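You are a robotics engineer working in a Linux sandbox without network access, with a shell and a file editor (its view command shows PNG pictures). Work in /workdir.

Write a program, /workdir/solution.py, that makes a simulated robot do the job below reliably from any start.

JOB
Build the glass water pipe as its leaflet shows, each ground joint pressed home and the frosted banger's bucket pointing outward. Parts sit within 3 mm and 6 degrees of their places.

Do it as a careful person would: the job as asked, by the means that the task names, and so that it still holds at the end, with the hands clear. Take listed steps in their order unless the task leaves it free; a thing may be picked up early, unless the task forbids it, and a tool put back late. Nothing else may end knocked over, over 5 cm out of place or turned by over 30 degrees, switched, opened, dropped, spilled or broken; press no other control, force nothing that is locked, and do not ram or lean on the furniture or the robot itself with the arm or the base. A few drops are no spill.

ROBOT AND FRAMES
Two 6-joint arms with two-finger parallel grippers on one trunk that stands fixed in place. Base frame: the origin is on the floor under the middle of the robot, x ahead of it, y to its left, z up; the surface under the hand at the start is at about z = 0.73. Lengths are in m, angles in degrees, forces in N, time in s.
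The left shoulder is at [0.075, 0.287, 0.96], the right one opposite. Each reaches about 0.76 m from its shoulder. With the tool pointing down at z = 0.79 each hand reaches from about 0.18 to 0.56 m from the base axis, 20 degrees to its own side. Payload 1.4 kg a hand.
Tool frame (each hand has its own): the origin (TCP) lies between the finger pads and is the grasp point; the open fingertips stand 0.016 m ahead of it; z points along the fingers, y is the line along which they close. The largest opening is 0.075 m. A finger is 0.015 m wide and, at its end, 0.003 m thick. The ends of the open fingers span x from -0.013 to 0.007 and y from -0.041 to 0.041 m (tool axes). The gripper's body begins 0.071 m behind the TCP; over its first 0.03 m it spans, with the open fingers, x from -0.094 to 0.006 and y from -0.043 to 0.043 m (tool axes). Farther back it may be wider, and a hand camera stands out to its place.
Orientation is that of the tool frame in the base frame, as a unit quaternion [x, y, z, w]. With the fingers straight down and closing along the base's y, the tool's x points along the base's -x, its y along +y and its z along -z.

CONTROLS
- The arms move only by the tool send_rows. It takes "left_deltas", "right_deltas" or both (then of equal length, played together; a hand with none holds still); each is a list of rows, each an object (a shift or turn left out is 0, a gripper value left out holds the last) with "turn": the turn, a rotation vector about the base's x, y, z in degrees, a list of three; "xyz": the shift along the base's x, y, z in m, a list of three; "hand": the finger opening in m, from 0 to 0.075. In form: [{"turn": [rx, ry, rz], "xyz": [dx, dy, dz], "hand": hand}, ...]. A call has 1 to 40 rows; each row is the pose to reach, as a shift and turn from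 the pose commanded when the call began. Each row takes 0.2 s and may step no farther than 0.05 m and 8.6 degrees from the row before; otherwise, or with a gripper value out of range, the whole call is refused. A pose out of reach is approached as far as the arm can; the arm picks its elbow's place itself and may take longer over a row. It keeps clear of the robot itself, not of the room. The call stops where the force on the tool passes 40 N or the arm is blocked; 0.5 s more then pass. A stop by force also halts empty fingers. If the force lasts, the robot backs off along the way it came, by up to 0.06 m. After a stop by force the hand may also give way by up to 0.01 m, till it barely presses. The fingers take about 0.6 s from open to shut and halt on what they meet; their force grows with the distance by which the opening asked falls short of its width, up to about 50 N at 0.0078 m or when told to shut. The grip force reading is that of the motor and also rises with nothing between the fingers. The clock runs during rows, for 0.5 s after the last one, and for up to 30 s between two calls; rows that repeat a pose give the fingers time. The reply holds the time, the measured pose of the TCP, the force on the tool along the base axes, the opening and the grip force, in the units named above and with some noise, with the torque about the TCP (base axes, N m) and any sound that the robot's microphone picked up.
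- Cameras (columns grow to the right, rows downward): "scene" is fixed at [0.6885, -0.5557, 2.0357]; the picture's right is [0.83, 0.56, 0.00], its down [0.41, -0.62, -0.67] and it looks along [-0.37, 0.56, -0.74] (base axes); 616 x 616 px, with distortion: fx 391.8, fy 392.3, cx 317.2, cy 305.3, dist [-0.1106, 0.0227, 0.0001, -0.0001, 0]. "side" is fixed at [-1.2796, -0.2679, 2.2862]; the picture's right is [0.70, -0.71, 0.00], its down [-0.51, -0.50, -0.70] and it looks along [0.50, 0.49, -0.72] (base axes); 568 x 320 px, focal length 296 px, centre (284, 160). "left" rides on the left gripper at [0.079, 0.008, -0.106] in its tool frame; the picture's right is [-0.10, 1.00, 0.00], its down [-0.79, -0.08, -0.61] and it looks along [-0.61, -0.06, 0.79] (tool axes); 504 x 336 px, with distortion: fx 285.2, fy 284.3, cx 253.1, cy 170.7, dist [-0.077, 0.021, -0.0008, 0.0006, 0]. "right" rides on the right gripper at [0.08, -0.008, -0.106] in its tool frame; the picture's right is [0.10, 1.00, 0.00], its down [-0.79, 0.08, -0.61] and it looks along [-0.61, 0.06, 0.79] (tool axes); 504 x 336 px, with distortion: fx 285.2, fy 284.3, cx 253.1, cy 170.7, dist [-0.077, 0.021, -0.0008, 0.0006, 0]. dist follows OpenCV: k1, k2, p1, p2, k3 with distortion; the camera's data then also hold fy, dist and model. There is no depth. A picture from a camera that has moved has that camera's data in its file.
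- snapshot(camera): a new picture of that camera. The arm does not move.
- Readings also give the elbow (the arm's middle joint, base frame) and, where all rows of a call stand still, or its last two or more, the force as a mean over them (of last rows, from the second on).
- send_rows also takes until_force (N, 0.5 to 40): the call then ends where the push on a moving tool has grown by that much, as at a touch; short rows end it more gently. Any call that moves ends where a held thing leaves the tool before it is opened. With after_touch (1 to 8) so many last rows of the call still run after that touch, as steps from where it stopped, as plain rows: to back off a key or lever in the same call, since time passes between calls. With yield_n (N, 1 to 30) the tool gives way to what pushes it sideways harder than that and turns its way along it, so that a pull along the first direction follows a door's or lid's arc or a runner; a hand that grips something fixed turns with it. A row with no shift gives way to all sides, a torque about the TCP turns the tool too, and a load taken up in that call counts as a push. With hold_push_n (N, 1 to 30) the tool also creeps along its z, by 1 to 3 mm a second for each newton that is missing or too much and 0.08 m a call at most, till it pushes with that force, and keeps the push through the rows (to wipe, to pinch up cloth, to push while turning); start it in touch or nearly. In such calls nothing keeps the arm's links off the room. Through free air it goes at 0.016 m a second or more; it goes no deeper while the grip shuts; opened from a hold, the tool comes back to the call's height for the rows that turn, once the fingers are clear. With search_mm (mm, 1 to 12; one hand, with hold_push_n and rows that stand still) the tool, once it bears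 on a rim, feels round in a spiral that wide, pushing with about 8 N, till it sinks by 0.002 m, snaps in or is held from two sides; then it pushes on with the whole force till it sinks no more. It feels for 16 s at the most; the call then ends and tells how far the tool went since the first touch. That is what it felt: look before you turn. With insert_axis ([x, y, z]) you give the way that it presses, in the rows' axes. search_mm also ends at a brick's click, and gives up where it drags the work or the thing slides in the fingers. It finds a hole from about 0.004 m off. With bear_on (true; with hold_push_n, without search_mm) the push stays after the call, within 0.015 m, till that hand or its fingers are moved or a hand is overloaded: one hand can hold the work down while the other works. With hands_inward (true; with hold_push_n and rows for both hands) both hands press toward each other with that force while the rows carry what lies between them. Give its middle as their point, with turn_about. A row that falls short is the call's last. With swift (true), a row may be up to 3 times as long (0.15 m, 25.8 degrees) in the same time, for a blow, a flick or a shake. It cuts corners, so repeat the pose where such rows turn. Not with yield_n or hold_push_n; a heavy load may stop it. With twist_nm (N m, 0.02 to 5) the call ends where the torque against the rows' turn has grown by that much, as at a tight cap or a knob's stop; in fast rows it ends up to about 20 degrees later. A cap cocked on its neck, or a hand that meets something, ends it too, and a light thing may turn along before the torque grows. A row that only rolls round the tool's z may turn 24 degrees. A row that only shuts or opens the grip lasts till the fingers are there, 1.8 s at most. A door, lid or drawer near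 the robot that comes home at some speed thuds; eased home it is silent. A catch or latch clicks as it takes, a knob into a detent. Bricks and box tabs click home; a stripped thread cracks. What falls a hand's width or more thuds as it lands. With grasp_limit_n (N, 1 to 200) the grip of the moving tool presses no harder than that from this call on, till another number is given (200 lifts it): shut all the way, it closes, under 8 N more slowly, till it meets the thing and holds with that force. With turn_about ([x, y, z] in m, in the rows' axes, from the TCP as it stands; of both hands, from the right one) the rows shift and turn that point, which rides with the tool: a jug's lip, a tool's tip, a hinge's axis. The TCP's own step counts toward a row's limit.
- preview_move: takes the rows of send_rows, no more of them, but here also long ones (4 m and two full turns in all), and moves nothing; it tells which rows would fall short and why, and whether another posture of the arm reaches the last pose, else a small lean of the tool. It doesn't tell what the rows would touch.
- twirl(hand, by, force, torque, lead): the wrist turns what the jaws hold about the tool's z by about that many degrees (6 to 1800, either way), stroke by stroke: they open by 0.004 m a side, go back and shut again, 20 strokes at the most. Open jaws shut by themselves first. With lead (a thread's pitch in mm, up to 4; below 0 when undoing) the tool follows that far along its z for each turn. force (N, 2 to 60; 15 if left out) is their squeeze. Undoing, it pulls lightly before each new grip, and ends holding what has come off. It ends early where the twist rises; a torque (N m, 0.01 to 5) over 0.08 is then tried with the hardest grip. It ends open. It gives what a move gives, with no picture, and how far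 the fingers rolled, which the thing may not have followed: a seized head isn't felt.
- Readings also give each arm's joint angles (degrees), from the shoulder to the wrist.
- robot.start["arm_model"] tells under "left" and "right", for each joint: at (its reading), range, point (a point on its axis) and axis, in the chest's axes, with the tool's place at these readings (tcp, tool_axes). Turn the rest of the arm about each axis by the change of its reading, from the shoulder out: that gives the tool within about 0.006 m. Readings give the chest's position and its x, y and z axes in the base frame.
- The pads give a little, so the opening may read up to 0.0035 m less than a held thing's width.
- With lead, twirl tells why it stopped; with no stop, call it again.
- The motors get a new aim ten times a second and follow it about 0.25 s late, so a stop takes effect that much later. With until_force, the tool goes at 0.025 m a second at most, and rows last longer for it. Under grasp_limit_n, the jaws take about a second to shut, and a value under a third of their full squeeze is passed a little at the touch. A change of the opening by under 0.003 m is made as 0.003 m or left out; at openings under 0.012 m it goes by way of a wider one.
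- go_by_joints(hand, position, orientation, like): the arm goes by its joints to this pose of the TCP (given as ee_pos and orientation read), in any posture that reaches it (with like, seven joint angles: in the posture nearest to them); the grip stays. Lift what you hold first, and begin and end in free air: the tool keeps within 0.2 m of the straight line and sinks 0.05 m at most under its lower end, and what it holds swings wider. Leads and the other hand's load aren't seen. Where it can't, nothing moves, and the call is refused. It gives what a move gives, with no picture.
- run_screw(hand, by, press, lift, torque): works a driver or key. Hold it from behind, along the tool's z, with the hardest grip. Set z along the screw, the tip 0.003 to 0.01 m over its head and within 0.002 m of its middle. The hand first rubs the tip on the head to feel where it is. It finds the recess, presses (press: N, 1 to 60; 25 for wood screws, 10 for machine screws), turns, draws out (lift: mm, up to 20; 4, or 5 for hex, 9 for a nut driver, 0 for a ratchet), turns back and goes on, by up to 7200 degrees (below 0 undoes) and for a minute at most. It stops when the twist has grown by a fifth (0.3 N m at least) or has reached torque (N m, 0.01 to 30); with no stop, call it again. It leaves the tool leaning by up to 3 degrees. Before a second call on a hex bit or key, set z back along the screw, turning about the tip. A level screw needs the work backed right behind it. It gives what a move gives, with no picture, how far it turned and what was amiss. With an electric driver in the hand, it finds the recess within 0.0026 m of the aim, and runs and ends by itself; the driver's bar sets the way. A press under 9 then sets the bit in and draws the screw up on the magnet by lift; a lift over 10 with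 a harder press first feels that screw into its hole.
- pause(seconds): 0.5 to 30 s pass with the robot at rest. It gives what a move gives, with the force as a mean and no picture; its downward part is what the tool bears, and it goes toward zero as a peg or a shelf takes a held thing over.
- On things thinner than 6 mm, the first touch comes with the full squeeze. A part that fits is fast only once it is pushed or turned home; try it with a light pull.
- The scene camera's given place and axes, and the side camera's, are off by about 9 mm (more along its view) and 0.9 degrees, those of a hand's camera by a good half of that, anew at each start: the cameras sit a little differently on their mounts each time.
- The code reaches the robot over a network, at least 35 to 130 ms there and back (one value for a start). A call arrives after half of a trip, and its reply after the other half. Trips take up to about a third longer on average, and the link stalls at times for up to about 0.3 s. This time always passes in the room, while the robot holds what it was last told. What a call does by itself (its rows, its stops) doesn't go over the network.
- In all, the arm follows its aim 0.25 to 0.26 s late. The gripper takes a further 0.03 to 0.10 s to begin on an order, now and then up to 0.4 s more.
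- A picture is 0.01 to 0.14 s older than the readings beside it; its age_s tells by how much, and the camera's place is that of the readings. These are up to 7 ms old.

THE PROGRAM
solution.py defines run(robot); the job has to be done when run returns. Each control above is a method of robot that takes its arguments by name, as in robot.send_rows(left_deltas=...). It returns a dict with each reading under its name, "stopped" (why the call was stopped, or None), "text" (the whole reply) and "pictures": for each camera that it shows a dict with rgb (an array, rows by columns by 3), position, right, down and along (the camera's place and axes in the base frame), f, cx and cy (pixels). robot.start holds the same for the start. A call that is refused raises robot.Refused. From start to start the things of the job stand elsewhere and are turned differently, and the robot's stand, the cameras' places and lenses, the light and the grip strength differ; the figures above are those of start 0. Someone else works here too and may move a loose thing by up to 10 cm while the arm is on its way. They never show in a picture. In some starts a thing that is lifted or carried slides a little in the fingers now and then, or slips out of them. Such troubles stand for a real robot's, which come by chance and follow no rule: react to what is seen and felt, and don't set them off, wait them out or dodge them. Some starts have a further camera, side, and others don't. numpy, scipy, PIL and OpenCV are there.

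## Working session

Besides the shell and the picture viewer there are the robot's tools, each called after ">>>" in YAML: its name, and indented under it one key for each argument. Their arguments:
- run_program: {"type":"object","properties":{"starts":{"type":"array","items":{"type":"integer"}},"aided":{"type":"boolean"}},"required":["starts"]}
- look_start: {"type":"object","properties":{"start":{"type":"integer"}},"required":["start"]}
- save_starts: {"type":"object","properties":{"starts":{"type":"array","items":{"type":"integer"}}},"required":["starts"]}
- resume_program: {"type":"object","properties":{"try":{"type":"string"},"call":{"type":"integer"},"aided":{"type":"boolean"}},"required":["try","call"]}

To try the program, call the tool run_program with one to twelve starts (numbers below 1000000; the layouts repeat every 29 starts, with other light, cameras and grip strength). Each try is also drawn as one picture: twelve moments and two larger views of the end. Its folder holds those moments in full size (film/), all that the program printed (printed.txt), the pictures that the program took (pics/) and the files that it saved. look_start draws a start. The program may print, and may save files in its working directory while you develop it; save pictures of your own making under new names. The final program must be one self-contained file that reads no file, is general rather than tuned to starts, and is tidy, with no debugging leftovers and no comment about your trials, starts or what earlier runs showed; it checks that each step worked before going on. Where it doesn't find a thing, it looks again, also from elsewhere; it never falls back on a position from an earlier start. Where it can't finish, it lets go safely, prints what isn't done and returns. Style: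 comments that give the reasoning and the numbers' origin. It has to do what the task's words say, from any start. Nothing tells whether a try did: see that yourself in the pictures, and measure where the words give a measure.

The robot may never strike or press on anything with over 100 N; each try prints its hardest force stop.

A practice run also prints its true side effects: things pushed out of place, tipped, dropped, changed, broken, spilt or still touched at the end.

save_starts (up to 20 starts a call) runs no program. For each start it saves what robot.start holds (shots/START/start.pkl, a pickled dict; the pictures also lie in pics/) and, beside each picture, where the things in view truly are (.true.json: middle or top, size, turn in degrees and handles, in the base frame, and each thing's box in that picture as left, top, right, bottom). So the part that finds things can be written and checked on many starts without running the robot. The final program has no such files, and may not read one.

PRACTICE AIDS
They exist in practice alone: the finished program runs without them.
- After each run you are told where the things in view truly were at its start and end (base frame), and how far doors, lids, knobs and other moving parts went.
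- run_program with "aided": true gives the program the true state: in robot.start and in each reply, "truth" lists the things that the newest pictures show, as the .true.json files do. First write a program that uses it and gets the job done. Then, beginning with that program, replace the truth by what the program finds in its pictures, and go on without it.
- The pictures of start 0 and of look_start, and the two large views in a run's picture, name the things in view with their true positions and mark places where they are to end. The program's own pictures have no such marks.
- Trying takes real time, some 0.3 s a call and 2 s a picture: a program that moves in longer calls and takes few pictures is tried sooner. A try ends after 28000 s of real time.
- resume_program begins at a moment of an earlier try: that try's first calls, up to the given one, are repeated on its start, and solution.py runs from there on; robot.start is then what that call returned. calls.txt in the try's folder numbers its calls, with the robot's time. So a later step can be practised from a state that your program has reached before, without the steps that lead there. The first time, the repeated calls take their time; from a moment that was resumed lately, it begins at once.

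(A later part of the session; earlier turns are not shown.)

```bash
cd /workdir && export OMP_NUM_THREADS=1 OPENBLAS_NUM_THREADS=1; cat show.py devdrop.py; grep -n "PRINT\|find first" runs/020_start1178/log.txt | head -20 | cut -c1-200; grep -n "PRINT\|find first" runs/020_start1180/log.txt | head -20 | cut -c1-200;  grep -n "PRINT\|find long\|route" runs/020_start1187/log.txt | head -60 | cut -c1-200
```

```text
"""show.py run part n1 n2 ... : crops (picture with outline after the fit, segmentation) of snapshots"""
from devload import *
R=load(sys.argv[1] if '_' in sys.argv[1] else sys.argv[1]);w=World();p=w.bodies[sys.argv[2]];rec=R['rec'];ims=[];rad=int(os.environ.get('RAD',60));S=int(os.environ.get('S',3))
for n in map(int,sys.argv[3:]):
    i=n-1;e=rec[i];assert e['call']=='snapshot',e['call'];j=i
    while j<len(rec) and rec[j]['call']=='snapshot': j+=1
    restore(w,rec[j]['before'] if j<len(rec) else R['end']);v=view_of(w,e)
    t=next((t for x in rec[i:j]+rec[i::-1] for t in x['r'].get('truth') or [] if t['name']==TRUE_NAME.get(p.name,p.name)),None)
    c=v.project(v.arm.camera,p.centre if p.known and (t is None or 'diff' in p.name) else np.array(t['centre']))
    ims+=[overlay(w,v,S=S,crop=(c,rad),seg=g) for g in(0,1)]
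mont(ims,int(os.environ.get('COLS',4)))
# ---- stress test (development only): let parts fall on purpose, and take extra pictures of the hard ones
LIMIT.update(pics=460,setbacks=16)
HARD=('frosted banger','small ash catcher','banger liner','bowl lid')
def dev_setup(b,robot):
    rng=np.random.default_rng(int(abs(robot.start['left_ee_pos'][1]*7+robot.start['right_ee_pos'][0])*1e5))
    todo={n:rng.random()<.35 for n in SEATS if rng.random()<(.6 if n in HARD[:2] else .25)};log('DROPS',todo);H=b.hands;extra=set()
    def fall(arm,p):
        log('  DROP',p.name,mm(p.centre));todo.pop(p.name);H.play(arm,[H.aim[arm]]*2,arm.opening+.012);H.play(arm,[H.aim[arm]]*4,0);raise Setback('dropped on purpose')
    follow=H.follow
    def follow2(arm,legs,opening=None):
        p=b.load(arm)
        if p is not None and p.name in todo:
            if not todo[p.name]:
                al=np.concatenate([a for a,_ in legs]);ro=np.concatenate([r for _,r in legs]);k=max(2,int(len(al)*rng.uniform(.1,.6)));follow(arm,[(al[:k],ro[:k])])
            fall(arm,p)
        return follow(arm,legs,opening)
    H.follow=follow2
    def around(p,arms,n,spot,both=False,**k):
        for _ in range(n):
            arm=arms[rng.integers(len(arms))]
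            if b.aim_at(arm,spot+rng.normal(size=3)*.015*(1,1,0),rng.uniform(.13,.26),unlike=list(rng.normal(size=(2,3))),**k): v=b.eyes.look(arm);b.eyes.confirm(p,v)
    locate=b.locate
    def locate2(p):
        locate(p)
        if p.name in HARD and p.parent is None and (p.name,0) not in extra:
            extra.add((p.name,0));log('  extra');around(p,[a for a in b.arms if length(p.centre-SHOULDER[a.side])<.62] or b.arms,7 if p.name in HARD[:2] else 3,p.centre,ignore=[p]);log('  extra done')
    b.locate=locate2
    present=b.present
    def present2(p,goal):
        if p.name in HARD[:2] and (p.name,1) not in extra:
            present(p,goal);extra.add((p.name,1));log('  extra');around(p,[b.other(p.parent)],5,p.centre,ignore=[p]);log('  extra done')
        return present(p,goal)
    b.present=present2
18:  22   34.5 PRINT first diffuser: dropped on purpose
28:  36   58.2 PRINT reclaim catcher: dropped on purpose
52:  88  127.2   find first diffuser False 1.6s 
54:  92  136.1   find first diffuser False 2.0s 
56:  96  144.5   find first diffuser False 2.4s 
58: 100  161.3   find first diffuser False 2.8s 
60: 104  174.2   find first diffuser False 3.5s 
62: 108  191.7   find first diffuser False 4.5s 
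64: 112  210.3   find first diffuser False 4.9s 
66: 116  226.5   find first diffuser False 5.3s 
68: 120  249.0   find first diffuser False 5.8s 
70: 120  249.0 PRINT first diffuser: first diffuser not found
106: 192  363.4   find first diffuser False 2.0s 
108: 196  373.7   find first diffuser False 2.3s 
110: 200  382.5   find first diffuser False 2.8s 
112: 204  395.7   find first diffuser False 3.0s 
114: 208  409.0   find first diffuser False 3.6s 
116: 212  426.6   find first diffuser False 4.1s 
118: 216  444.4   find first diffuser False 5.0s 
120: 220  461.0   find first diffuser False 5.3s 
18:  24   35.4 PRINT first diffuser: dropped on purpose
62: 105  149.1   find first diffuser False 1.6s 
64: 109  157.2   find first diffuser False 2.2s 
66: 113  164.5   find first diffuser False 2.9s 
68: 117  177.5   find first diffuser False 3.2s 
70: 121  191.4   find first diffuser False 3.5s 
72: 125  201.2   find first diffuser False 4.3s 
74: 129  209.9   find first diffuser False 4.7s 
76: 133  226.3   find first diffuser False 5.3s 
78: 137  247.7   find first diffuser False 5.8s 
80: 137  247.7 PRINT first diffuser: first diffuser not found
87: 151  275.7   find first diffuser False 1.9s 
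89: 155  284.3   find first diffuser False 2.5s 
91: 159  291.7   find first diffuser False 3.0s 
93: 163  305.0   find first diffuser False 3.1s 
95: 167  318.8   find first diffuser False 3.4s 
97: 171  328.4   find first diffuser False 4.2s 
99: 175  336.9   find first diffuser False 4.4s 
101: 179  353.0   find first diffuser False 4.8s 
103: 183  372.9   find first diffuser False 5.1s 
19:  23   40.8 PRINT first diffuser: dropped on purpose
48:  72  111.1       route left None
50:  75  117.1 PRINT long downstem: dropped on purpose
65:  94  149.4       route right None
81: 122  198.2       route right None
82: 123  204.2       route right None
83: 123  204.2 PRINT first diffuser: there is no clear way
90: 136  223.6   find long downstem False 2.3s 
92: 140  232.7   find long downstem False 2.6s 
94: 144  242.8   find long downstem False 3.4s 
96: 148  255.8   find long downstem False 3.7s 
98: 152  268.7   find long downstem False 4.2s 
100: 156  282.9   find long downstem False 4.5s 
102: 160  291.9   find long downstem False 5.3s 
104: 164  305.5   find long downstem False 6.2s 
106: 168  325.0   find long downstem False 6.5s 
108: 168  325.0 PRINT long downstem: long downstem not found
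119: 174  347.1       route right None
124: 182  364.9       route right -2.2
142: 220  411.4   find long downstem False 2.1s 
144: 224  420.5   find long downstem False 2.6s 
146: 228  430.5   find long downstem False 3.4s 
148: 232  443.5   find long downstem False 4.0s 
150: 236  456.8   find long downstem False 4.1s 
152: 240  471.0   find long downstem False 4.6s 
154: 244  480.0   find long downstem False 5.9s 
156: 248  493.4   find long downstem False 6.8s 
158: 252  513.3   find long downstem False 6.9s 
160: 252  513.3 PRINT long downstem: long downstem not found
167: 266  542.8   find long downstem False 2.4s 
169: 270  552.9   find long downstem False 2.9s 
171: 274  563.8   find long downstem False 3.6s 
173: 278  577.1   find long downstem False 4.1s 
175: 282  590.5   find long downstem False 4.4s 
177: 286  604.9   find long downstem False 5.1s 
179: 290  614.5   find long downstem False 5.9s 
181: 294  627.8   find long downstem False 6.7s 
183: 298  648.1   find long downstem False 7.1s 
185: 298  648.1 PRINT long downstem: long downstem not found
192: 312  677.8   find long downstem False 2.2s 
194: 316  688.1   find long downstem True 2.7s [10.4 1.5 -5.7 0.9]
198: 318  696.0   find long downstem True 0.6s [2.2 -2.1 -4.3 -2.6]
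200: 320  701.4   find long downstem True 1.0s [-0.9 0.7 0.3 -0.7]
205: 324  719.1 PRINT long downstem: something is in the hand's way
207: 324  719.1       route left -0.7
211: 328  731.7   find long downstem True 0.6s [-1.7 0.5 0.4 -1.1]
213: 330  738.4   find long downstem True 1.0s [-1.6 0.7 0.4 -0.6]
217: 330  738.4       route left None
218: 330  738.4 PRINT long downstem: there is no clear way
220: 331  749.0 PRINT left ['long downstem', 'blue chamber', 'frosted banger', 'small ash catcher', 'second diffuser', 'banger liner', 'short downstem', 'green chamber', 'bubble cap', 'round bowl', 'b
```

```bash
cd /workdir && export OMP_NUM_THREADS=1 OPENBLAS_NUM_THREADS=1; cat > seeat.py <<'E'
"""seeat.py run x y z a b : crops around a world point in the snapshots a..b that see it"""
from devload import *
R=load(sys.argv[1]);w=World();rec=R['rec'];P=np.array(list(map(float,sys.argv[2:5])));a,b=map(int,sys.argv[5:7]);ims=[];rad=int(os.environ.get('RAD',50));S=int(os.environ.get('S',2));most=int(os.environ.get('N',8))
for i,e in enumerate(rec):
    if a<=e['n']<=b and e['call']=='snapshot' and len(ims)<2*most:
        restore(w,e['before']);v=view_of(w,e,Bare);c=v.project(v.arm.camera,P)
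        if v.inside(c,15) and 0<(P-v.arm.camera[:3,3])@v.arm.camera[:3,2]<float(os.environ.get('FAR',.42)):
            v=view_of(w,e);print(e['n'],end=' ');ims+=[overlay(w,v,S=S,crop=(c,rad),seg=g) for g in(0,1)]
mont(ims,int(os.environ.get('COLS',4)))
E
S=3 RAD=45 python3 seeat.py 020_start1178 .308 .235 .762 60 120
```

```text
66 75 83 87 91 92 103 107 
```

View /tmp/a.png

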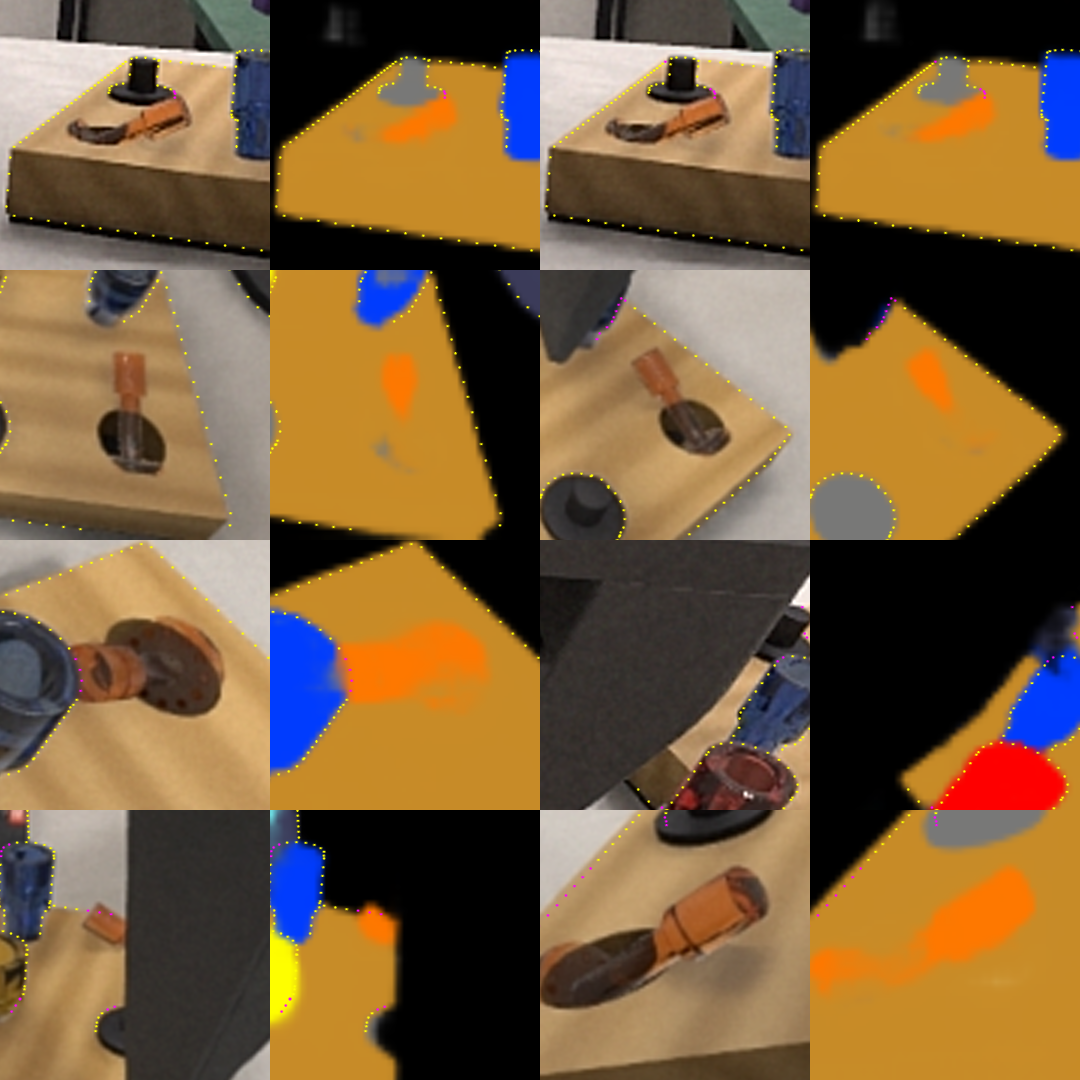

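```bash
cd /workdir && export OMP_NUM_THREADS=1 OPENBLAS_NUM_THREADS=1; sed -n 10,20p runs/020_start1180/log.txt | cut -c1-200; python3 - <<'E'
from devload import *
R=load('020_start1180');last=None
for e in R['rec']:
    for t in e['r'].get('truth') or []:
        if 'diffuser' in t['name']:
            k=(t['name'],tuple(np.round(t['centre'],2)))
            if k not in globals().setdefault('seen',set()): seen.add(k);print(e['n'],t['name'],t['centre'],t['tilt'])
E
ls runs/020_start1180 runs/020_start1180/film | head -30; S=3 RAD=45 python3 seeat.py 020_start1187 .509 .121 .761 124 200
```

```text
  12   16.6 ===== first diffuser on left rack
  12   16.6   plan 1.8s left seat merit 4.48 grip [-1.4 0.7 50.8] w 12+18 tilt 0->0 pick yaw 0 pitch 14 put yaw -30 pitch 14
  12   16.6   take first diffuser
  14   21.6     look l 0.2s ag 0.83 err/left rack[-1.1 -0.6 0.0] tilt true 0 est 0.2
  17   24.2     look l 0.2s ag 0.87 err/left rack[-1.0 -0.5 0.1] tilt true 0 est 0.1
  20   28.2       play l 5 F [-0.4  0.   0.3] op 11.6 
  21   29.8   present first diffuser
  22   32.2   DROP first diffuser [352.1 268.3 799.2]
  24   35.4 PRINT first diffuser: dropped on purpose
  24   35.4   recover first diffuser
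  27   40.5 ===== reclaim catcher on right rack
1 honeycomb diffuser [0.355, 0.267, 0.757] 0
1 honeycomb diffuser [0.34, -0.298, 0.757] 0
21 honeycomb diffuser [0.353, 0.268, 0.799] 1
23 honeycomb diffuser [0.378, 0.265, 0.764] 80
runs/020_start1180:
calls.txt
film
film.png
log.txt
pics
printed.txt
rec.pkl
solution.py

runs/020_start1180/film:
00_0s.png
01_28s.png
02_66s.png
03_92s.png
04_119s.png
05_174s.png
06_221s.png
07_325s.png
08_416s.png
09_527s.png
10_727s.png
11_767s.png
143 155 159 174 184 187 192 197 
```

View /tmp/a.png

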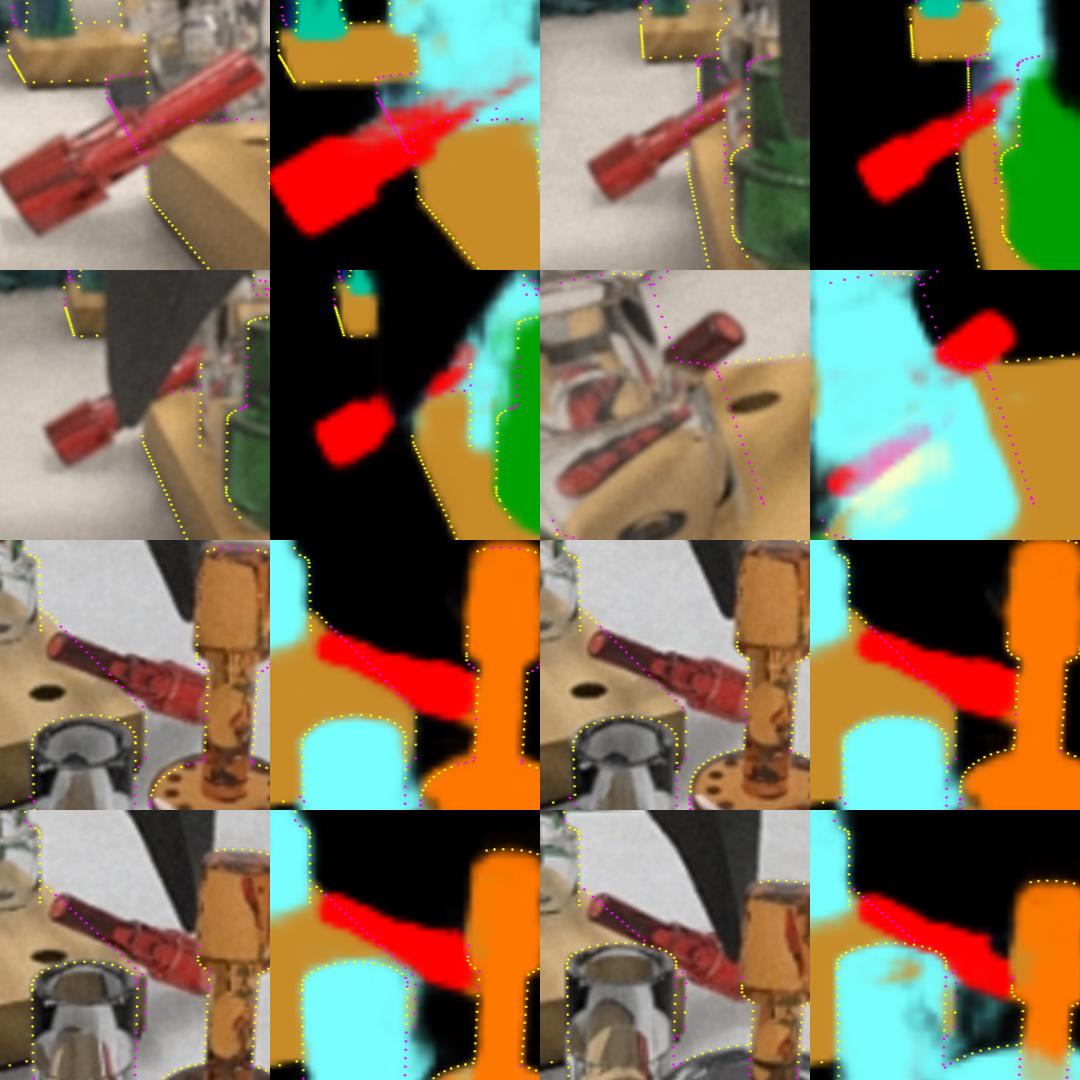

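```bash
cd /workdir && export OMP_NUM_THREADS=1 OPENBLAS_NUM_THREADS=1; S=3 RAD=45 python3 seeat.py 020_start1180 .378 .265 .764 30 140
```

```text
37 40 45 52 61 76 79 83 
```

View /tmp/a.png

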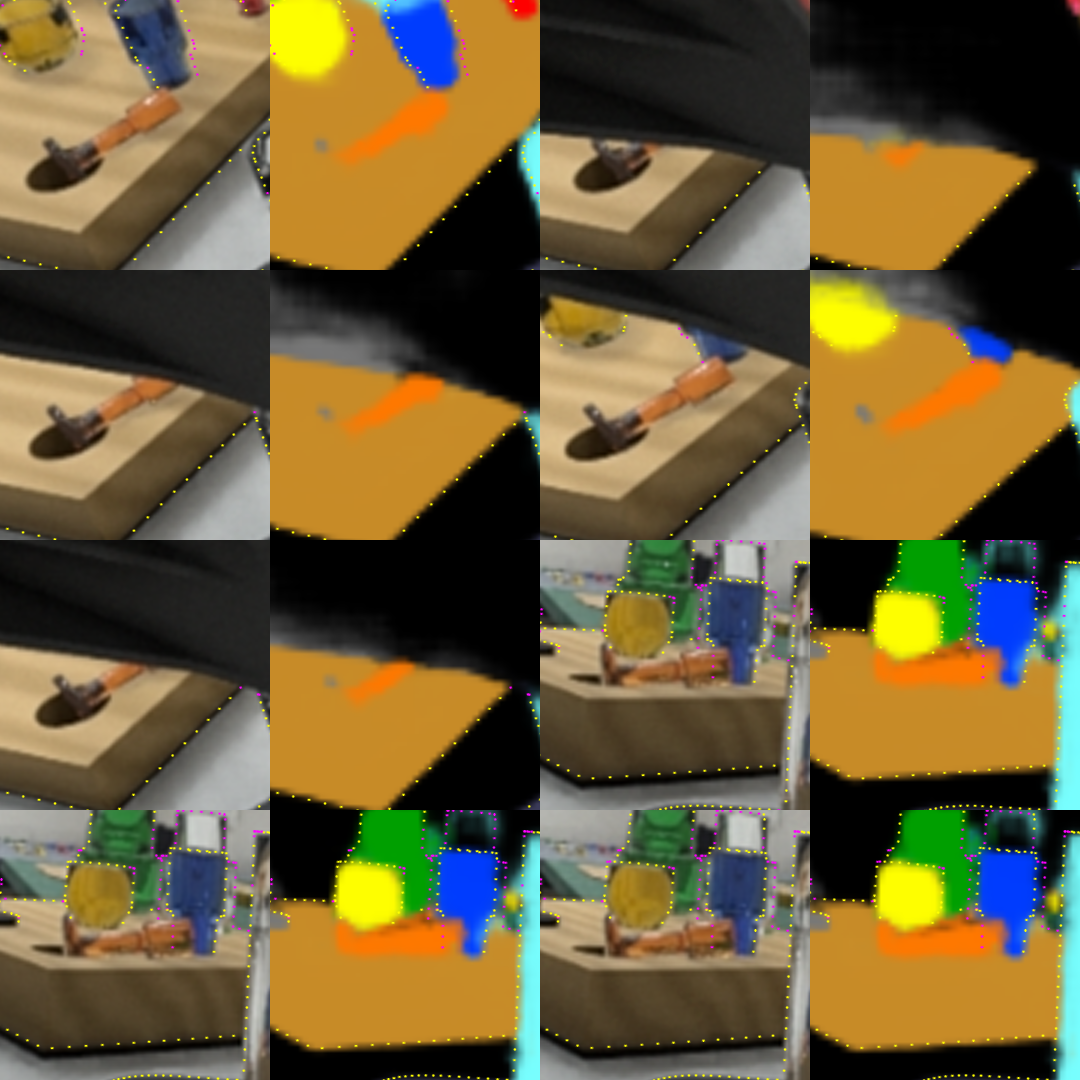

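```bash
cd /workdir && export OMP_NUM_THREADS=1 OPENBLAS_NUM_THREADS=1; cp -r src old/src20; cat src/10_math.py | sed -n 1,107p | grep -n "^def \|\"\"\"" | cut -c1-150; tail -12 devload.py; cat devtruth.py; cat /tmp/fromrun.log
```

```text
9:def length(v):
13:def unit(v):
17:def skew(v):
21:def turn(rotvec):
22:    """Rotation matrix of a rotation vector in radians."""
27:def rotvec_of(matrix):
31:def frame(place=(0, 0, 0), axes=np.eye(3)):
37:def upright(place, yaw=0.0):
41:def shifted(pose, by):
45:def inverse(pose):
50:def carry(pose, points):
51:    """Points given in a pose's frame, seen from outside it."""
56:def nudge(step):
57:    """The small motion with this shift and rotation vector."""
61:def adjoint(pose):
62:    """Maps a small motion in a frame's own axes to the same motion about the world's origin."""
69:def between(a, b):
70:    """Shift and rotation vector, in the world's axes, that lead from pose a to pose b."""
74:def moved_by(pose, shift, rotvec):
78:def angle_between(a, b):
82:def swing(a, b):
83:    """The shortest rotation that takes direction a to direction b."""
90:def heading(v):
94:def wrapped(angle):
98:def tool_axes(yaw, pitch):
99:    """Fingers closing level, pointing along this heading, pitched this far forward of straight down."""
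103:def combinations(*choices):
104:    """Every combination of these values, one flat array for each."""
    return np.ascontiguousarray(im[::-1,::-1]) if flip else im
def shots(R): return [e for e in R['rec'] if e['call']=='snapshot']
class Bare(View):
    def __init__(s,arm,picture):
        global segment
        k=segment;segment=lambda rgb:np.zeros((15,1,1),"f")
        try: super().__init__(arm,picture)
        finally: segment=k
def view_of(w,e,cls=None):
    c,p=pic(e);return (cls or View)(w.arms[1 if c=='left' else -1],p)
def grid_rays(v,step=1):
    y,x=np.mgrid[0:336:step,0:504:step];return v.rays(v.arm.camera,np.c_[x.ravel(),y.ravel()].astype(float)),x.shape
# ---- truth as a measurement (development only)
TRUE_NAME={'base':'pipe base','left rack':'first bamboo rack','right rack':'second bamboo rack','first diffuser':'honeycomb diffuser','second diffuser':'honeycomb diffuser','leaflet':'pipe leaflet'}
TRUE_MIDDLE={'base':(0,0,.0425),'left rack':(0,0,.0145),'right rack':(0,0,.0145),'frosted banger':(0,-.0245,.0275)}
def true_middle(b): return np.array(TRUE_MIDDLE.get(b.name,b.middle))
def truth_of(b,truth):
    ts=[t for t in truth or [] if t['name']==TRUE_NAME.get(b.name,b.name)]
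    if ts and 'diffuser' in b.name:
        t=min(ts,key=lambda t:np.linalg.norm(t['centre']-b.centre));return t if np.linalg.norm(t['centre']-b.centre)<.12 else None
    return ts[0] if ts else None
def truth_misfit(b,t,pose):
    m=np.array(t['centre'])-carry(pose,true_middle(b))
    if t['tilt']<=1 and abs(sum(t['foot_top_z'])/2-t['centre'][2])<.0008: m[2]=(m[2]+sum(t['foot_top_z'])-2*carry(pose,true_middle(b))[2])/3
    if not b.round and abs(pose[2,1])<.7: m=np.r_[m,wrapped((t['yaw']+90)*DEG-heading(-pose[:3,1])-np.pi/2)*.06]
    if t['tilt']>4: m=np.r_[m,(t['tilt']*DEG-angle_between(pose[:3,2],UP))*.05]
    return m
def truth_update(w,bodies,truth,sigma=.45*MM,gate=None):
    for b in bodies:
        t=truth_of(b,truth) if b.known else None
        if t is None: continue
        pose=b.pose;m=truth_misfit(b,t,pose)
        J=np.array([(truth_misfit(b,t,pose@nudge(-e))-truth_misfit(b,t,pose@nudge(e)))/(2*e.max()) for e in np.diag([1e-3]*3+[.005]*3)]).T
        Hm=J@np.linalg.inv(adjoint(pose))@b.sensitivity(w.size)
        S=Hm@w.covariance@Hm.T+np.eye(len(m))*sigma**2;K=w.covariance@Hm.T@np.linalg.inv(S);d=K@m
        w.covariance=w.covariance-K@S@K.T
        for n in w.nodes: n.restore(n.save(),d[n.states])
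020_start1161 {'dup': 102, 'ok': 269, 'early': 2, 'fixed': 175, 'masked': 92} ag 0.88 unsure 99
020_start1165 {'dup': 98, 'ok': 240, 'early': 2, 'fixed': 160, 'masked': 110} ag 0.87 unsure 125
020_start1166 {'dup': 69, 'ok': 200, 'early': 2, 'fixed': 102, 'masked': 43} ag 0.92 unsure 55
020_start1174 {'dup': 64, 'ok': 159, 'early': 2, 'fixed': 67, 'masked': 12} ag 0.92 unsure 12
020_start1176 {'dup': 91, 'ok': 168, 'early': 2, 'fixed': 44, 'masked': 10} ag 0.91 unsure 12
020_start1177 {'dup': 66, 'ok': 147, 'early': 2, 'fixed': 40, 'masked': 0} ag 0.92 unsure 0
020_start1178 {'dup': 78, 'ok': 69, 'early': 2, 'fixed': 32, 'masked': 24} ag 0.94 unsure 36
020_start1180 {'dup': 94, 'ok': 42, 'early': 2, 'fixed': 8, 'masked': 22} ag 0.93 unsure 19
020_start1187 {'dup': 43, 'ok': 82, 'early': 2, 'fixed': 27, 'masked': 27} ag 0.92 unsure 37
020_start1188 {'dup': 99, 'ok': 185, 'early': 2, 'fixed': 150, 'masked': 0} ag 0.90 unsure 0
020_start1161 269 269
020_start1165 237 240
```

```bash
cd /workdir && export OMP_NUM_THREADS=1 OPENBLAS_NUM_THREADS=1; python3 - <<'E'
import re
p='src/65_eyes.py';s=open(p).read()
a=s.index("    @staticmethod\n    def climb");b=s.index("    def find(self")
s=s[:a]+'''    @staticmethod
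    def climb(body, windows, pose, ways):
        """Move the pose in these ways (shifts 0 to 2, turns 3 to 5) for as long as that makes it more like the pictures."""
        best, stride = likeness(windows, pose), 0.3
        steps = np.r_[np.eye(6)[ways], -np.eye(6)[ways]] * np.repeat([body.radius, 1], 3)
        while stride > 0.02:
            about = frame(carry(pose, body.middle))
            tries = [about @ nudge(stride * step) @ inverse(about) @ pose for step in steps]
            values = [likeness(windows, each) for each in tries]
            if max(values) > best + 0.002:
                best, pose = max(values), tries[np.argmax(values)]
            else:
                stride /= 2
        return best, pose, windows

'''+s[b:]
old=s[s.index("        found = [self.climb(body, windows, pose) for"):s.index("        saved, results = world.save(), []")]
new='''        found = [self.climb(body, windows, pose, [0, 1, 5])
                 for value, pose, windows in found[:10] if value > 0.6 * found[0][0] > 0.07]
        found = sorted(found, key=lambda guess: -guess[0])[:5 if body.name in SEATS else 1]
        places = [(None, pose) for _, pose, _ in found] + list(world.holes(body))
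        if body.name in SEATS and len(views) > 1:
            # A part that has fallen may also lean on something, which takes two views to tell.
            leaning = [self.climb(body, windows, pose, slice(6)) for _, pose, windows in found]
            places += [(None, pose) for value, pose, _ in leaning if value > found[0][0] + 0.05]
'''
s=s.replace(old,new)
open(p,'w').write(s)
E
cat > t_find.py <<'E'
"""t_find.py run part first last... : find with the snapshots first..last"""
from devload import *
R=load(sys.argv[1]);rec=R['rec'];first=int(sys.argv[3]);ims=[]
for last in map(int,sys.argv[4:]):
    w=World();views=[];T=[]
    for i in range(first-1,last):
        e=rec[i]
        if e['call']!='snapshot': continue
        j=i
        while j<len(rec) and rec[j]['call']=='snapshot': j+=1
        restore(w,rec[j]['before'] if j<len(rec) else R['end']);views+=frozen([view_of(w,e)]);T=(e['r'].get('truth') or [])+T
    p=w.bodies[sys.argv[2]];p.missed=True;w.covariance*=1e-4;E=Eyes(w,None);t0=time.time()
    for least in (.66,.6,.55,.5,.45,.4,.35,.3,.2):
        t0=time.time()
        if E.find(p,views,least): break
    T=[t for e in rec[:last][::-1] for t in e['r'].get('truth') or []];t=truth_of(p,T)
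    print(last,len(views),'views least',least,'%.1fs'%(time.time()-t0),'parent',getattr(p.parent,'name',None),'like %.2f ag %.2f'%(likeness(E.windows(p,views,p.centre),p.pose),w.agreement(views,p)),np.round(p.centre,3),t and (np.round(truth_misfit(p,t,p.pose)*1e3,1),t['tilt']))
    for v in sorted(views,key=lambda v:length(p.centre-v.arm.camera[:3,3])+9*(not v.inside(v.project(v.arm.camera,p.centre),20)))[:2]: ims+=[overlay(w,v,S=3,crop=(v.project(v.arm.camera,p.centre),45),seg=g) for g in(0,1)]
mont(ims,4)
E
grep -n "survey\|find first" runs/020_start1178/log.txt | head -4;grep -n "survey\|find first" runs/020_start1180/log.txt | head -4; grep -n "survey\|find long" runs/020_start1187/log.txt | head -5
```

```text
2:   0    0.0   survey 
48:  76  113.2   survey 
52:  88  127.2   find first diffuser False 1.6s 
54:  92  136.1   find first diffuser False 2.0s 
2:   0    0.0   survey 
58:  93  135.3   survey 
62: 105  149.1   find first diffuser False 1.6s 
64: 109  157.2   find first diffuser False 2.2s 
2:   0    0.0   survey 
53:  78  123.1   survey 
86: 124  209.6   survey 
90: 136  223.6   find long downstem False 2.3s 
92: 140  232.7   find long downstem False 2.6s 
```

```bash
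cd /workdir && export OMP_NUM_THREADS=1 OPENBLAS_NUM_THREADS=1; python3 t_find.py 020_start1178 "first diffuser" 77 88 96 108; cp /tmp/a.png /tmp/b.png; python3 t_find.py 020_start1180 "first diffuser" 94 105 113 125;  cp /tmp/a.png /tmp/c.png; python3 t_find.py 020_start1187 "long downstem" 125 136 144 156
```

```text
88 6 views least 0.5 1.6s parent None like 0.54 ag 0.80 [0.308 0.236 0.759] (array([-0. , -1.5,  2.8, 10.4]), 61)
96 10 views least 0.35 2.3s parent None like 0.37 ag 0.45 [0.305 0.239 0.768] (array([  3.1,  -3.7,  -5.8, -18.7]), 61)
108 16 views least 0.45 4.5s parent None like 0.45 ag 0.36 [0.318 0.234 0.748] (array([ -10.5,    1.3,   13.6, -100.6]), 61)
105 6 views least 0.45 2.0s parent None like 0.48 ag 0.62 [0.377 0.265 0.763] (array([1.1, 0.1, 0.8, 3.7]), 80)
113 10 views least 0.4 3.0s parent None like 0.44 ag 0.66 [0.377 0.265 0.763] (array([1.1, 0.3, 0.8, 3. ]), 80)
125 16 views least 0.45 4.2s parent None like 0.47 ag 0.71 [0.377 0.265 0.764] (array([ 1.3, -0.3, -0.1,  1.7]), 80)
136 6 views least 0.45 2.4s parent None like 0.46 ag 0.45 [0.544 0.122 0.74 ] (array([-35.2,  -0.5,  21.2,  53.1]), 121)
144 10 views least 0.4 3.1s parent None like 0.42 ag 0.36 [0.519 0.099 0.747] (array([-9.8, 22. , 13.7, 26.9]), 121)
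156 16 views least 0.35 3.4s parent None like 0.37 ag 0.40 [0.522 0.093 0.743] (array([-13.3,  27.8,  17.6,  30.3]), 121)
```

```bash
cd /workdir && export OMP_NUM_THREADS=1 OPENBLAS_NUM_THREADS=1; cat > t_find2.py <<'E'
from devload import *
R=load(sys.argv[1]);rec=R['rec'];first,last=int(sys.argv[3]),int(sys.argv[4]);ims=[]
w=World();views=[]
for i in range(first-1,last):
    e=rec[i]
    if e['call']!='snapshot': continue
    j=i
    while j<len(rec) and rec[j]['call']=='snapshot': j+=1
    restore(w,rec[j]['before'] if j<len(rec) else R['end']);views+=frozen([view_of(w,e)])
p=w.bodies[sys.argv[2]];p.missed=True;E=Eyes(w,None)
T=[t for e in rec[:last][::-1] for t in e['r'].get('truth') or []];t=truth_of(p,T);c=np.array(t['centre']);print(t)
W=E.windows(p,views,c)
poses=[frame(c)@upright((0,0,0),y*DEG)@frame(axes=turn((0,t['tilt']*DEG,0)))@frame(-p.middle) for y in range(0,360,5)]
v=[likeness(W,x) for x in poses];best=poses[np.argmax(v)];print('true like',max(v),[(np.round(x.overlap(best)/x.weight).tolist(),int(x.weight)) for x in W])
w.put(p,None,best,LYING);print('ag',w.agreement(views,p))
for v in views:
    u=v.project(v.arm.camera,c)
    if v.inside(u,0): ims+=[overlay(w,v,S=3,crop=(u,40),seg=g) for g in(0,1)]
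mont(ims[:24],6)
E
python3 t_find2.py 020_start1187 "long downstem" 125 156
```

```text
{'name': 'long downstem', 'centre': [0.509, 0.121, 0.761], 'size': [0.024, 0.024, 0.081], 'yaw': -97.0, 'tilt': 121, 'foot_top_z': [0.726, 0.795]}
true like 0.5871840670111597 [([59.0, 78.0], 3), ([80.0, 103.0], 2), ([56.0, 81.0], 2), ([0.0, 9.0], 1), ([41.0, 81.0], 3), ([0.0, 7.0], 1), ([0.0, 6.0], 13), ([28.0, 53.0], 3), ([100.0, 141.0], 10), ([113.0, 155.0], 3), ([0.0, 8.0], 65), ([0.0, 8.0], 2), ([0.0, 8.0], 22), ([0.0, 8.0], 5), ([112.0, 144.0], 6), ([0.0, 7.0], 7)]
ag 0.8348623853211009
```

View /tmp/a.png

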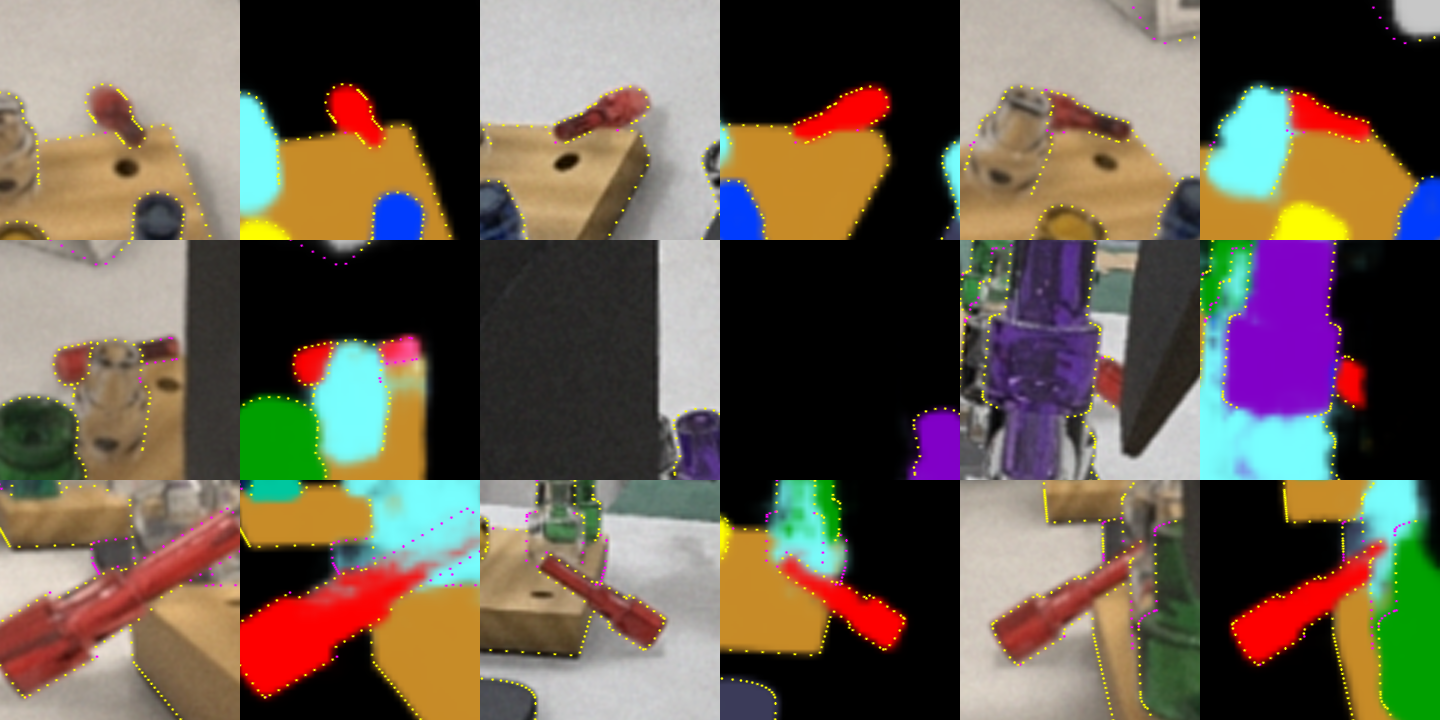

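```bash
cd /workdir && export OMP_NUM_THREADS=1 OPENBLAS_NUM_THREADS=1; python3 - <<'E'
p='src/65_eyes.py';s=open(p).read()
s=s.replace('''        self.weight = length(centre - self.eye) ** -2
''','')
s=s.replace('''        if body.solids is RACK:
            self.depth[sample''','''        self.weight = ((self.depth > 0).mean() + 1e-3) / max(length(centre - self.eye), 0.15) ** 2
        if body.solids is RACK:
            self.depth[sample''')
a=s.index("    def guesses(self");b=s.index("    def find_fixtures")
s=s[:a]+'''    def at_rest(self, body, sights):
        """For each sight (eye and ray), poses with the body's middle on it: a stack for the table, one for a rack's top."""
        if body.name in SEATS:
            rests = np.r_[rest_poses(body), frame(-body.middle * (1, 1, 0))[None]]
            poses = (upright((0, 0, 0), np.arange(18) * 20 * DEG)[:, None] @ rests).reshape(-1, 4, 4)
        else:
            poses = upright((0, 0, 0), np.arange(-30, 31, 15) * DEG)  # these face the robot, more or less
        heights = carry(poses, body.middle)[:, 2]
        for (eye, ray), level in itertools.product(sights, (0, RACK_TOP) if body.name in SEATS else (0,)):
            spots = eye + np.outer((TABLE_Z + level + heights - eye[2]) / min(ray[2], -0.01), ray)
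            spot = spots.mean(0)
            on_rack = any(clearance_from(RACK, rack.pose, spot[None])[0] < body.radius
                          for rack in self.world.racks.values() if not rack.lost)
            if on_rack or not level:
                yield spot, shifted(poses, spots - np.outer(heights, UP))

    @staticmethod
    def leaning(part, sights):
        """A part that has fallen may lean on anything: stacks of poses at every tilt, where most of the sights cross."""
        spots = np.zeros((0, 3))
        for (a, u), (b, v) in itertools.combinations(sights, 2):
            if length(np.cross(u, v)) > 0.3:
                s, t, gap = np.linalg.solve(np.c_[u, -v, unit(np.cross(u, v))], b - a)
                if abs(gap) < 0.5 * part.radius and min(s, t) > 0.05 and (a + s * u)[2] > TABLE_Z:
                    spots = np.r_[spots, [(a + s * u + b + t * v) / 2]]
        axes = Rotation.random(150 if part.round else 900, 0).as_matrix()
        for _ in range(3):
            if len(spots):
                near = length(spots[:, None] - spots) < 0.4 * part.radius
                near = near[near.sum(1).argmax()]
                spot, spots = spots[near].mean(0), spots[~near]
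                yield spot, frame(spot, axes) @ frame(-part.middle)

    def suits(self, body, spot):
        """The racks look alike, and are told apart by their side."""
        return all(side * spot[1] > 0.05 for side, rack in self.world.racks.items() if rack is body)

    @staticmethod
    def climb(body, windows, pose, ways):
        """Move the pose in these ways (shifts 0 to 2, turns 3 to 5) for as long as that makes it more like the pictures."""
        best, stride = likeness(windows, pose), 0.3
        steps = np.r_[np.eye(6)[ways], -np.eye(6)[ways]] * np.repeat([body.radius, 1], 3)
        while stride > 0.02:
            about = frame(carry(pose, body.middle))
            tries = [about @ nudge(stride * step) @ inverse(about) @ pose for step in steps]
            values = [likeness(windows, each) for each in tries]
            if max(values) > best + 0.002:
                best, pose = max(values), tries[np.argmax(values)]
            else:
                stride /= 2
        return best, pose

    def likeliest(self, body, views, stacks, ways):
        """The best few poses that the stacks lead to."""
        found, spots = [], []
        for spot, poses in stacks:
            if self.suits(body, spot) and all(length(spot - other) > 0.25 * body.radius for other in spots):
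                spots.append(spot)
                windows = sorted(self.windows(body, views, spot), key=lambda window: -window.weight * window.chance.sum())[:3]
                values = np.array([likeness(windows, pose) for pose in poses])
                found += [(values[k], poses[k], windows) for k in np.argsort(-values)[:8]]
        found.sort(key=lambda guess: -guess[0])
        found = [self.climb(body, windows, pose, ways) for value, pose, windows in found[:10] if value > 0.6 * found[0][0] > 0.07]
        return [pose for _, pose in sorted(found, key=lambda guess: -guess[0])[:5 if body.name in SEATS else 1]]

    def trial(self, body, views, parent, pose, bonus=0.0):
        """Fit the body to the views from this pose on. Gives its likeness then and that state of the world."""
        world, saved = self.world, self.world.save()
        world.put(body, parent, pose, 2 * IN_SOCKET if parent else 5 * LYING if body.name in SEATS else 30 * STANDING)
        if body.solids is not LEAFLET:
            world.fit(views, [body])
        result = likeness(self.windows(body, views, body.centre), body.pose) + bonus, world.save()
        world.restore(saved)
        return result

    def find(self, body, views, least=0.55):
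        """Search the views for the body, wherever it may rest. Tells whether a pose was at least this like them."""
        world = self.world
        sights = [(view.arm.camera[:3, 3], ray) for view in views for ray in self.blobs(body, view)]
        poses = self.likeliest(body, views, self.at_rest(body, sights), [0, 1, 5])
        results = [self.trial(body, views, None, pose) for pose in poses + ([body.pose] if body.known and not body.parent else [])]
        # In a hole less of a part shows, and a likeness is less likely to be chance; at a free tilt it is more so.
        results += [self.trial(body, views, *hole, bonus=0.2) for hole in world.holes(body)]
        if body.name in SEATS and all(value < 0.72 for value, _ in results):
            poses = self.likeliest(body, views, self.leaning(body, sights), slice(6))
            results += [self.trial(body, views, None, pose, bonus=-0.04) for pose in poses]
        value, best = max(results, key=lambda result: result[0], default=(0, None))
        if value > least:
            world.restore(best)
            world.loosen(body, 1.5 * (IN_SOCKET if body.parent else LYING if body.name in SEATS else STANDING))
        return value > least

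'''+s[b:]
open(p,'w').write(s)
p='src/00_head.py';s=open(p).read();s=s.replace("import functools\n","import functools\nimport itertools\n");open(p,'w').write(s)
E
grep -n "def leaning" src/*.py; python3 t_find.py 020_start1178 "first diffuser" 77 88 96 108; cp /tmp/a.png /tmp/b.png; python3 t_find.py 020_start1180 "first diffuser" 94 105 113 125;  cp /tmp/a.png /tmp/c.png; python3 t_find.py 020_start1187 "long downstem" 125 136 144 156; cat /tmp/fromrun.log | tail -8
```

```text
src/20_kin.py:21:def leaning(angle, first, second):
src/65_eyes.py:129:    def leaning(part, sights):
88 6 views least 0.5 2.4s parent None like 0.58 ag 0.86 [0.308 0.233 0.758] (array([-0.2,  2.4,  3.7, 14.6]), 61)
96 10 views least 0.4 3.3s parent None like 0.48 ag 0.78 [0.307 0.235 0.761] (array([ 1. , -0.5,  0.6,  3.3]), 61)
108 16 views least 0.5 5.1s parent None like 0.54 ag 0.80 [0.308 0.236 0.762] (array([ 0.3, -0.6,  0.1,  0.8]), 61)
105 6 views least 0.45 2.7s parent None like 0.50 ag 0.71 [0.379 0.265 0.761] (array([-0.5,  0.2,  3. , 14.4]), 80)
113 10 views least 0.4 4.0s parent None like 0.43 ag 0.59 [0.38  0.265 0.764] (array([-1.5,  0. ,  0.2, -8.9]), 80)
125 16 views least 0.5 5.0s parent None like 0.54 ag 0.71 [0.376 0.265 0.764] (array([ 1.8, -0.4, -0.1,  0.1]), 80)
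136 6 views least 0.6 2.7s parent None like 0.68 ag 0.88 [0.51  0.12  0.761] (array([-0.9,  0.6,  0.4, -0.7]), 121)
144 10 views least 0.6 4.2s parent None like 0.69 ag 0.83 [0.51 0.12 0.76] (array([-1. ,  0.7,  0.5, -0.7]), 121)
156 16 views least 0.66 5.4s parent None like 0.71 ag 0.85 [0.51  0.12  0.761] (array([-1. ,  0.6,  0.4, -0.5]), 121)
020_start1166 200 200
020_start1174 158 159
020_start1176 168 168
020_start1177 147 147
020_start1178 65 69
020_start1180 39 42
020_start1187 76 82
020_start1188 185 185
```

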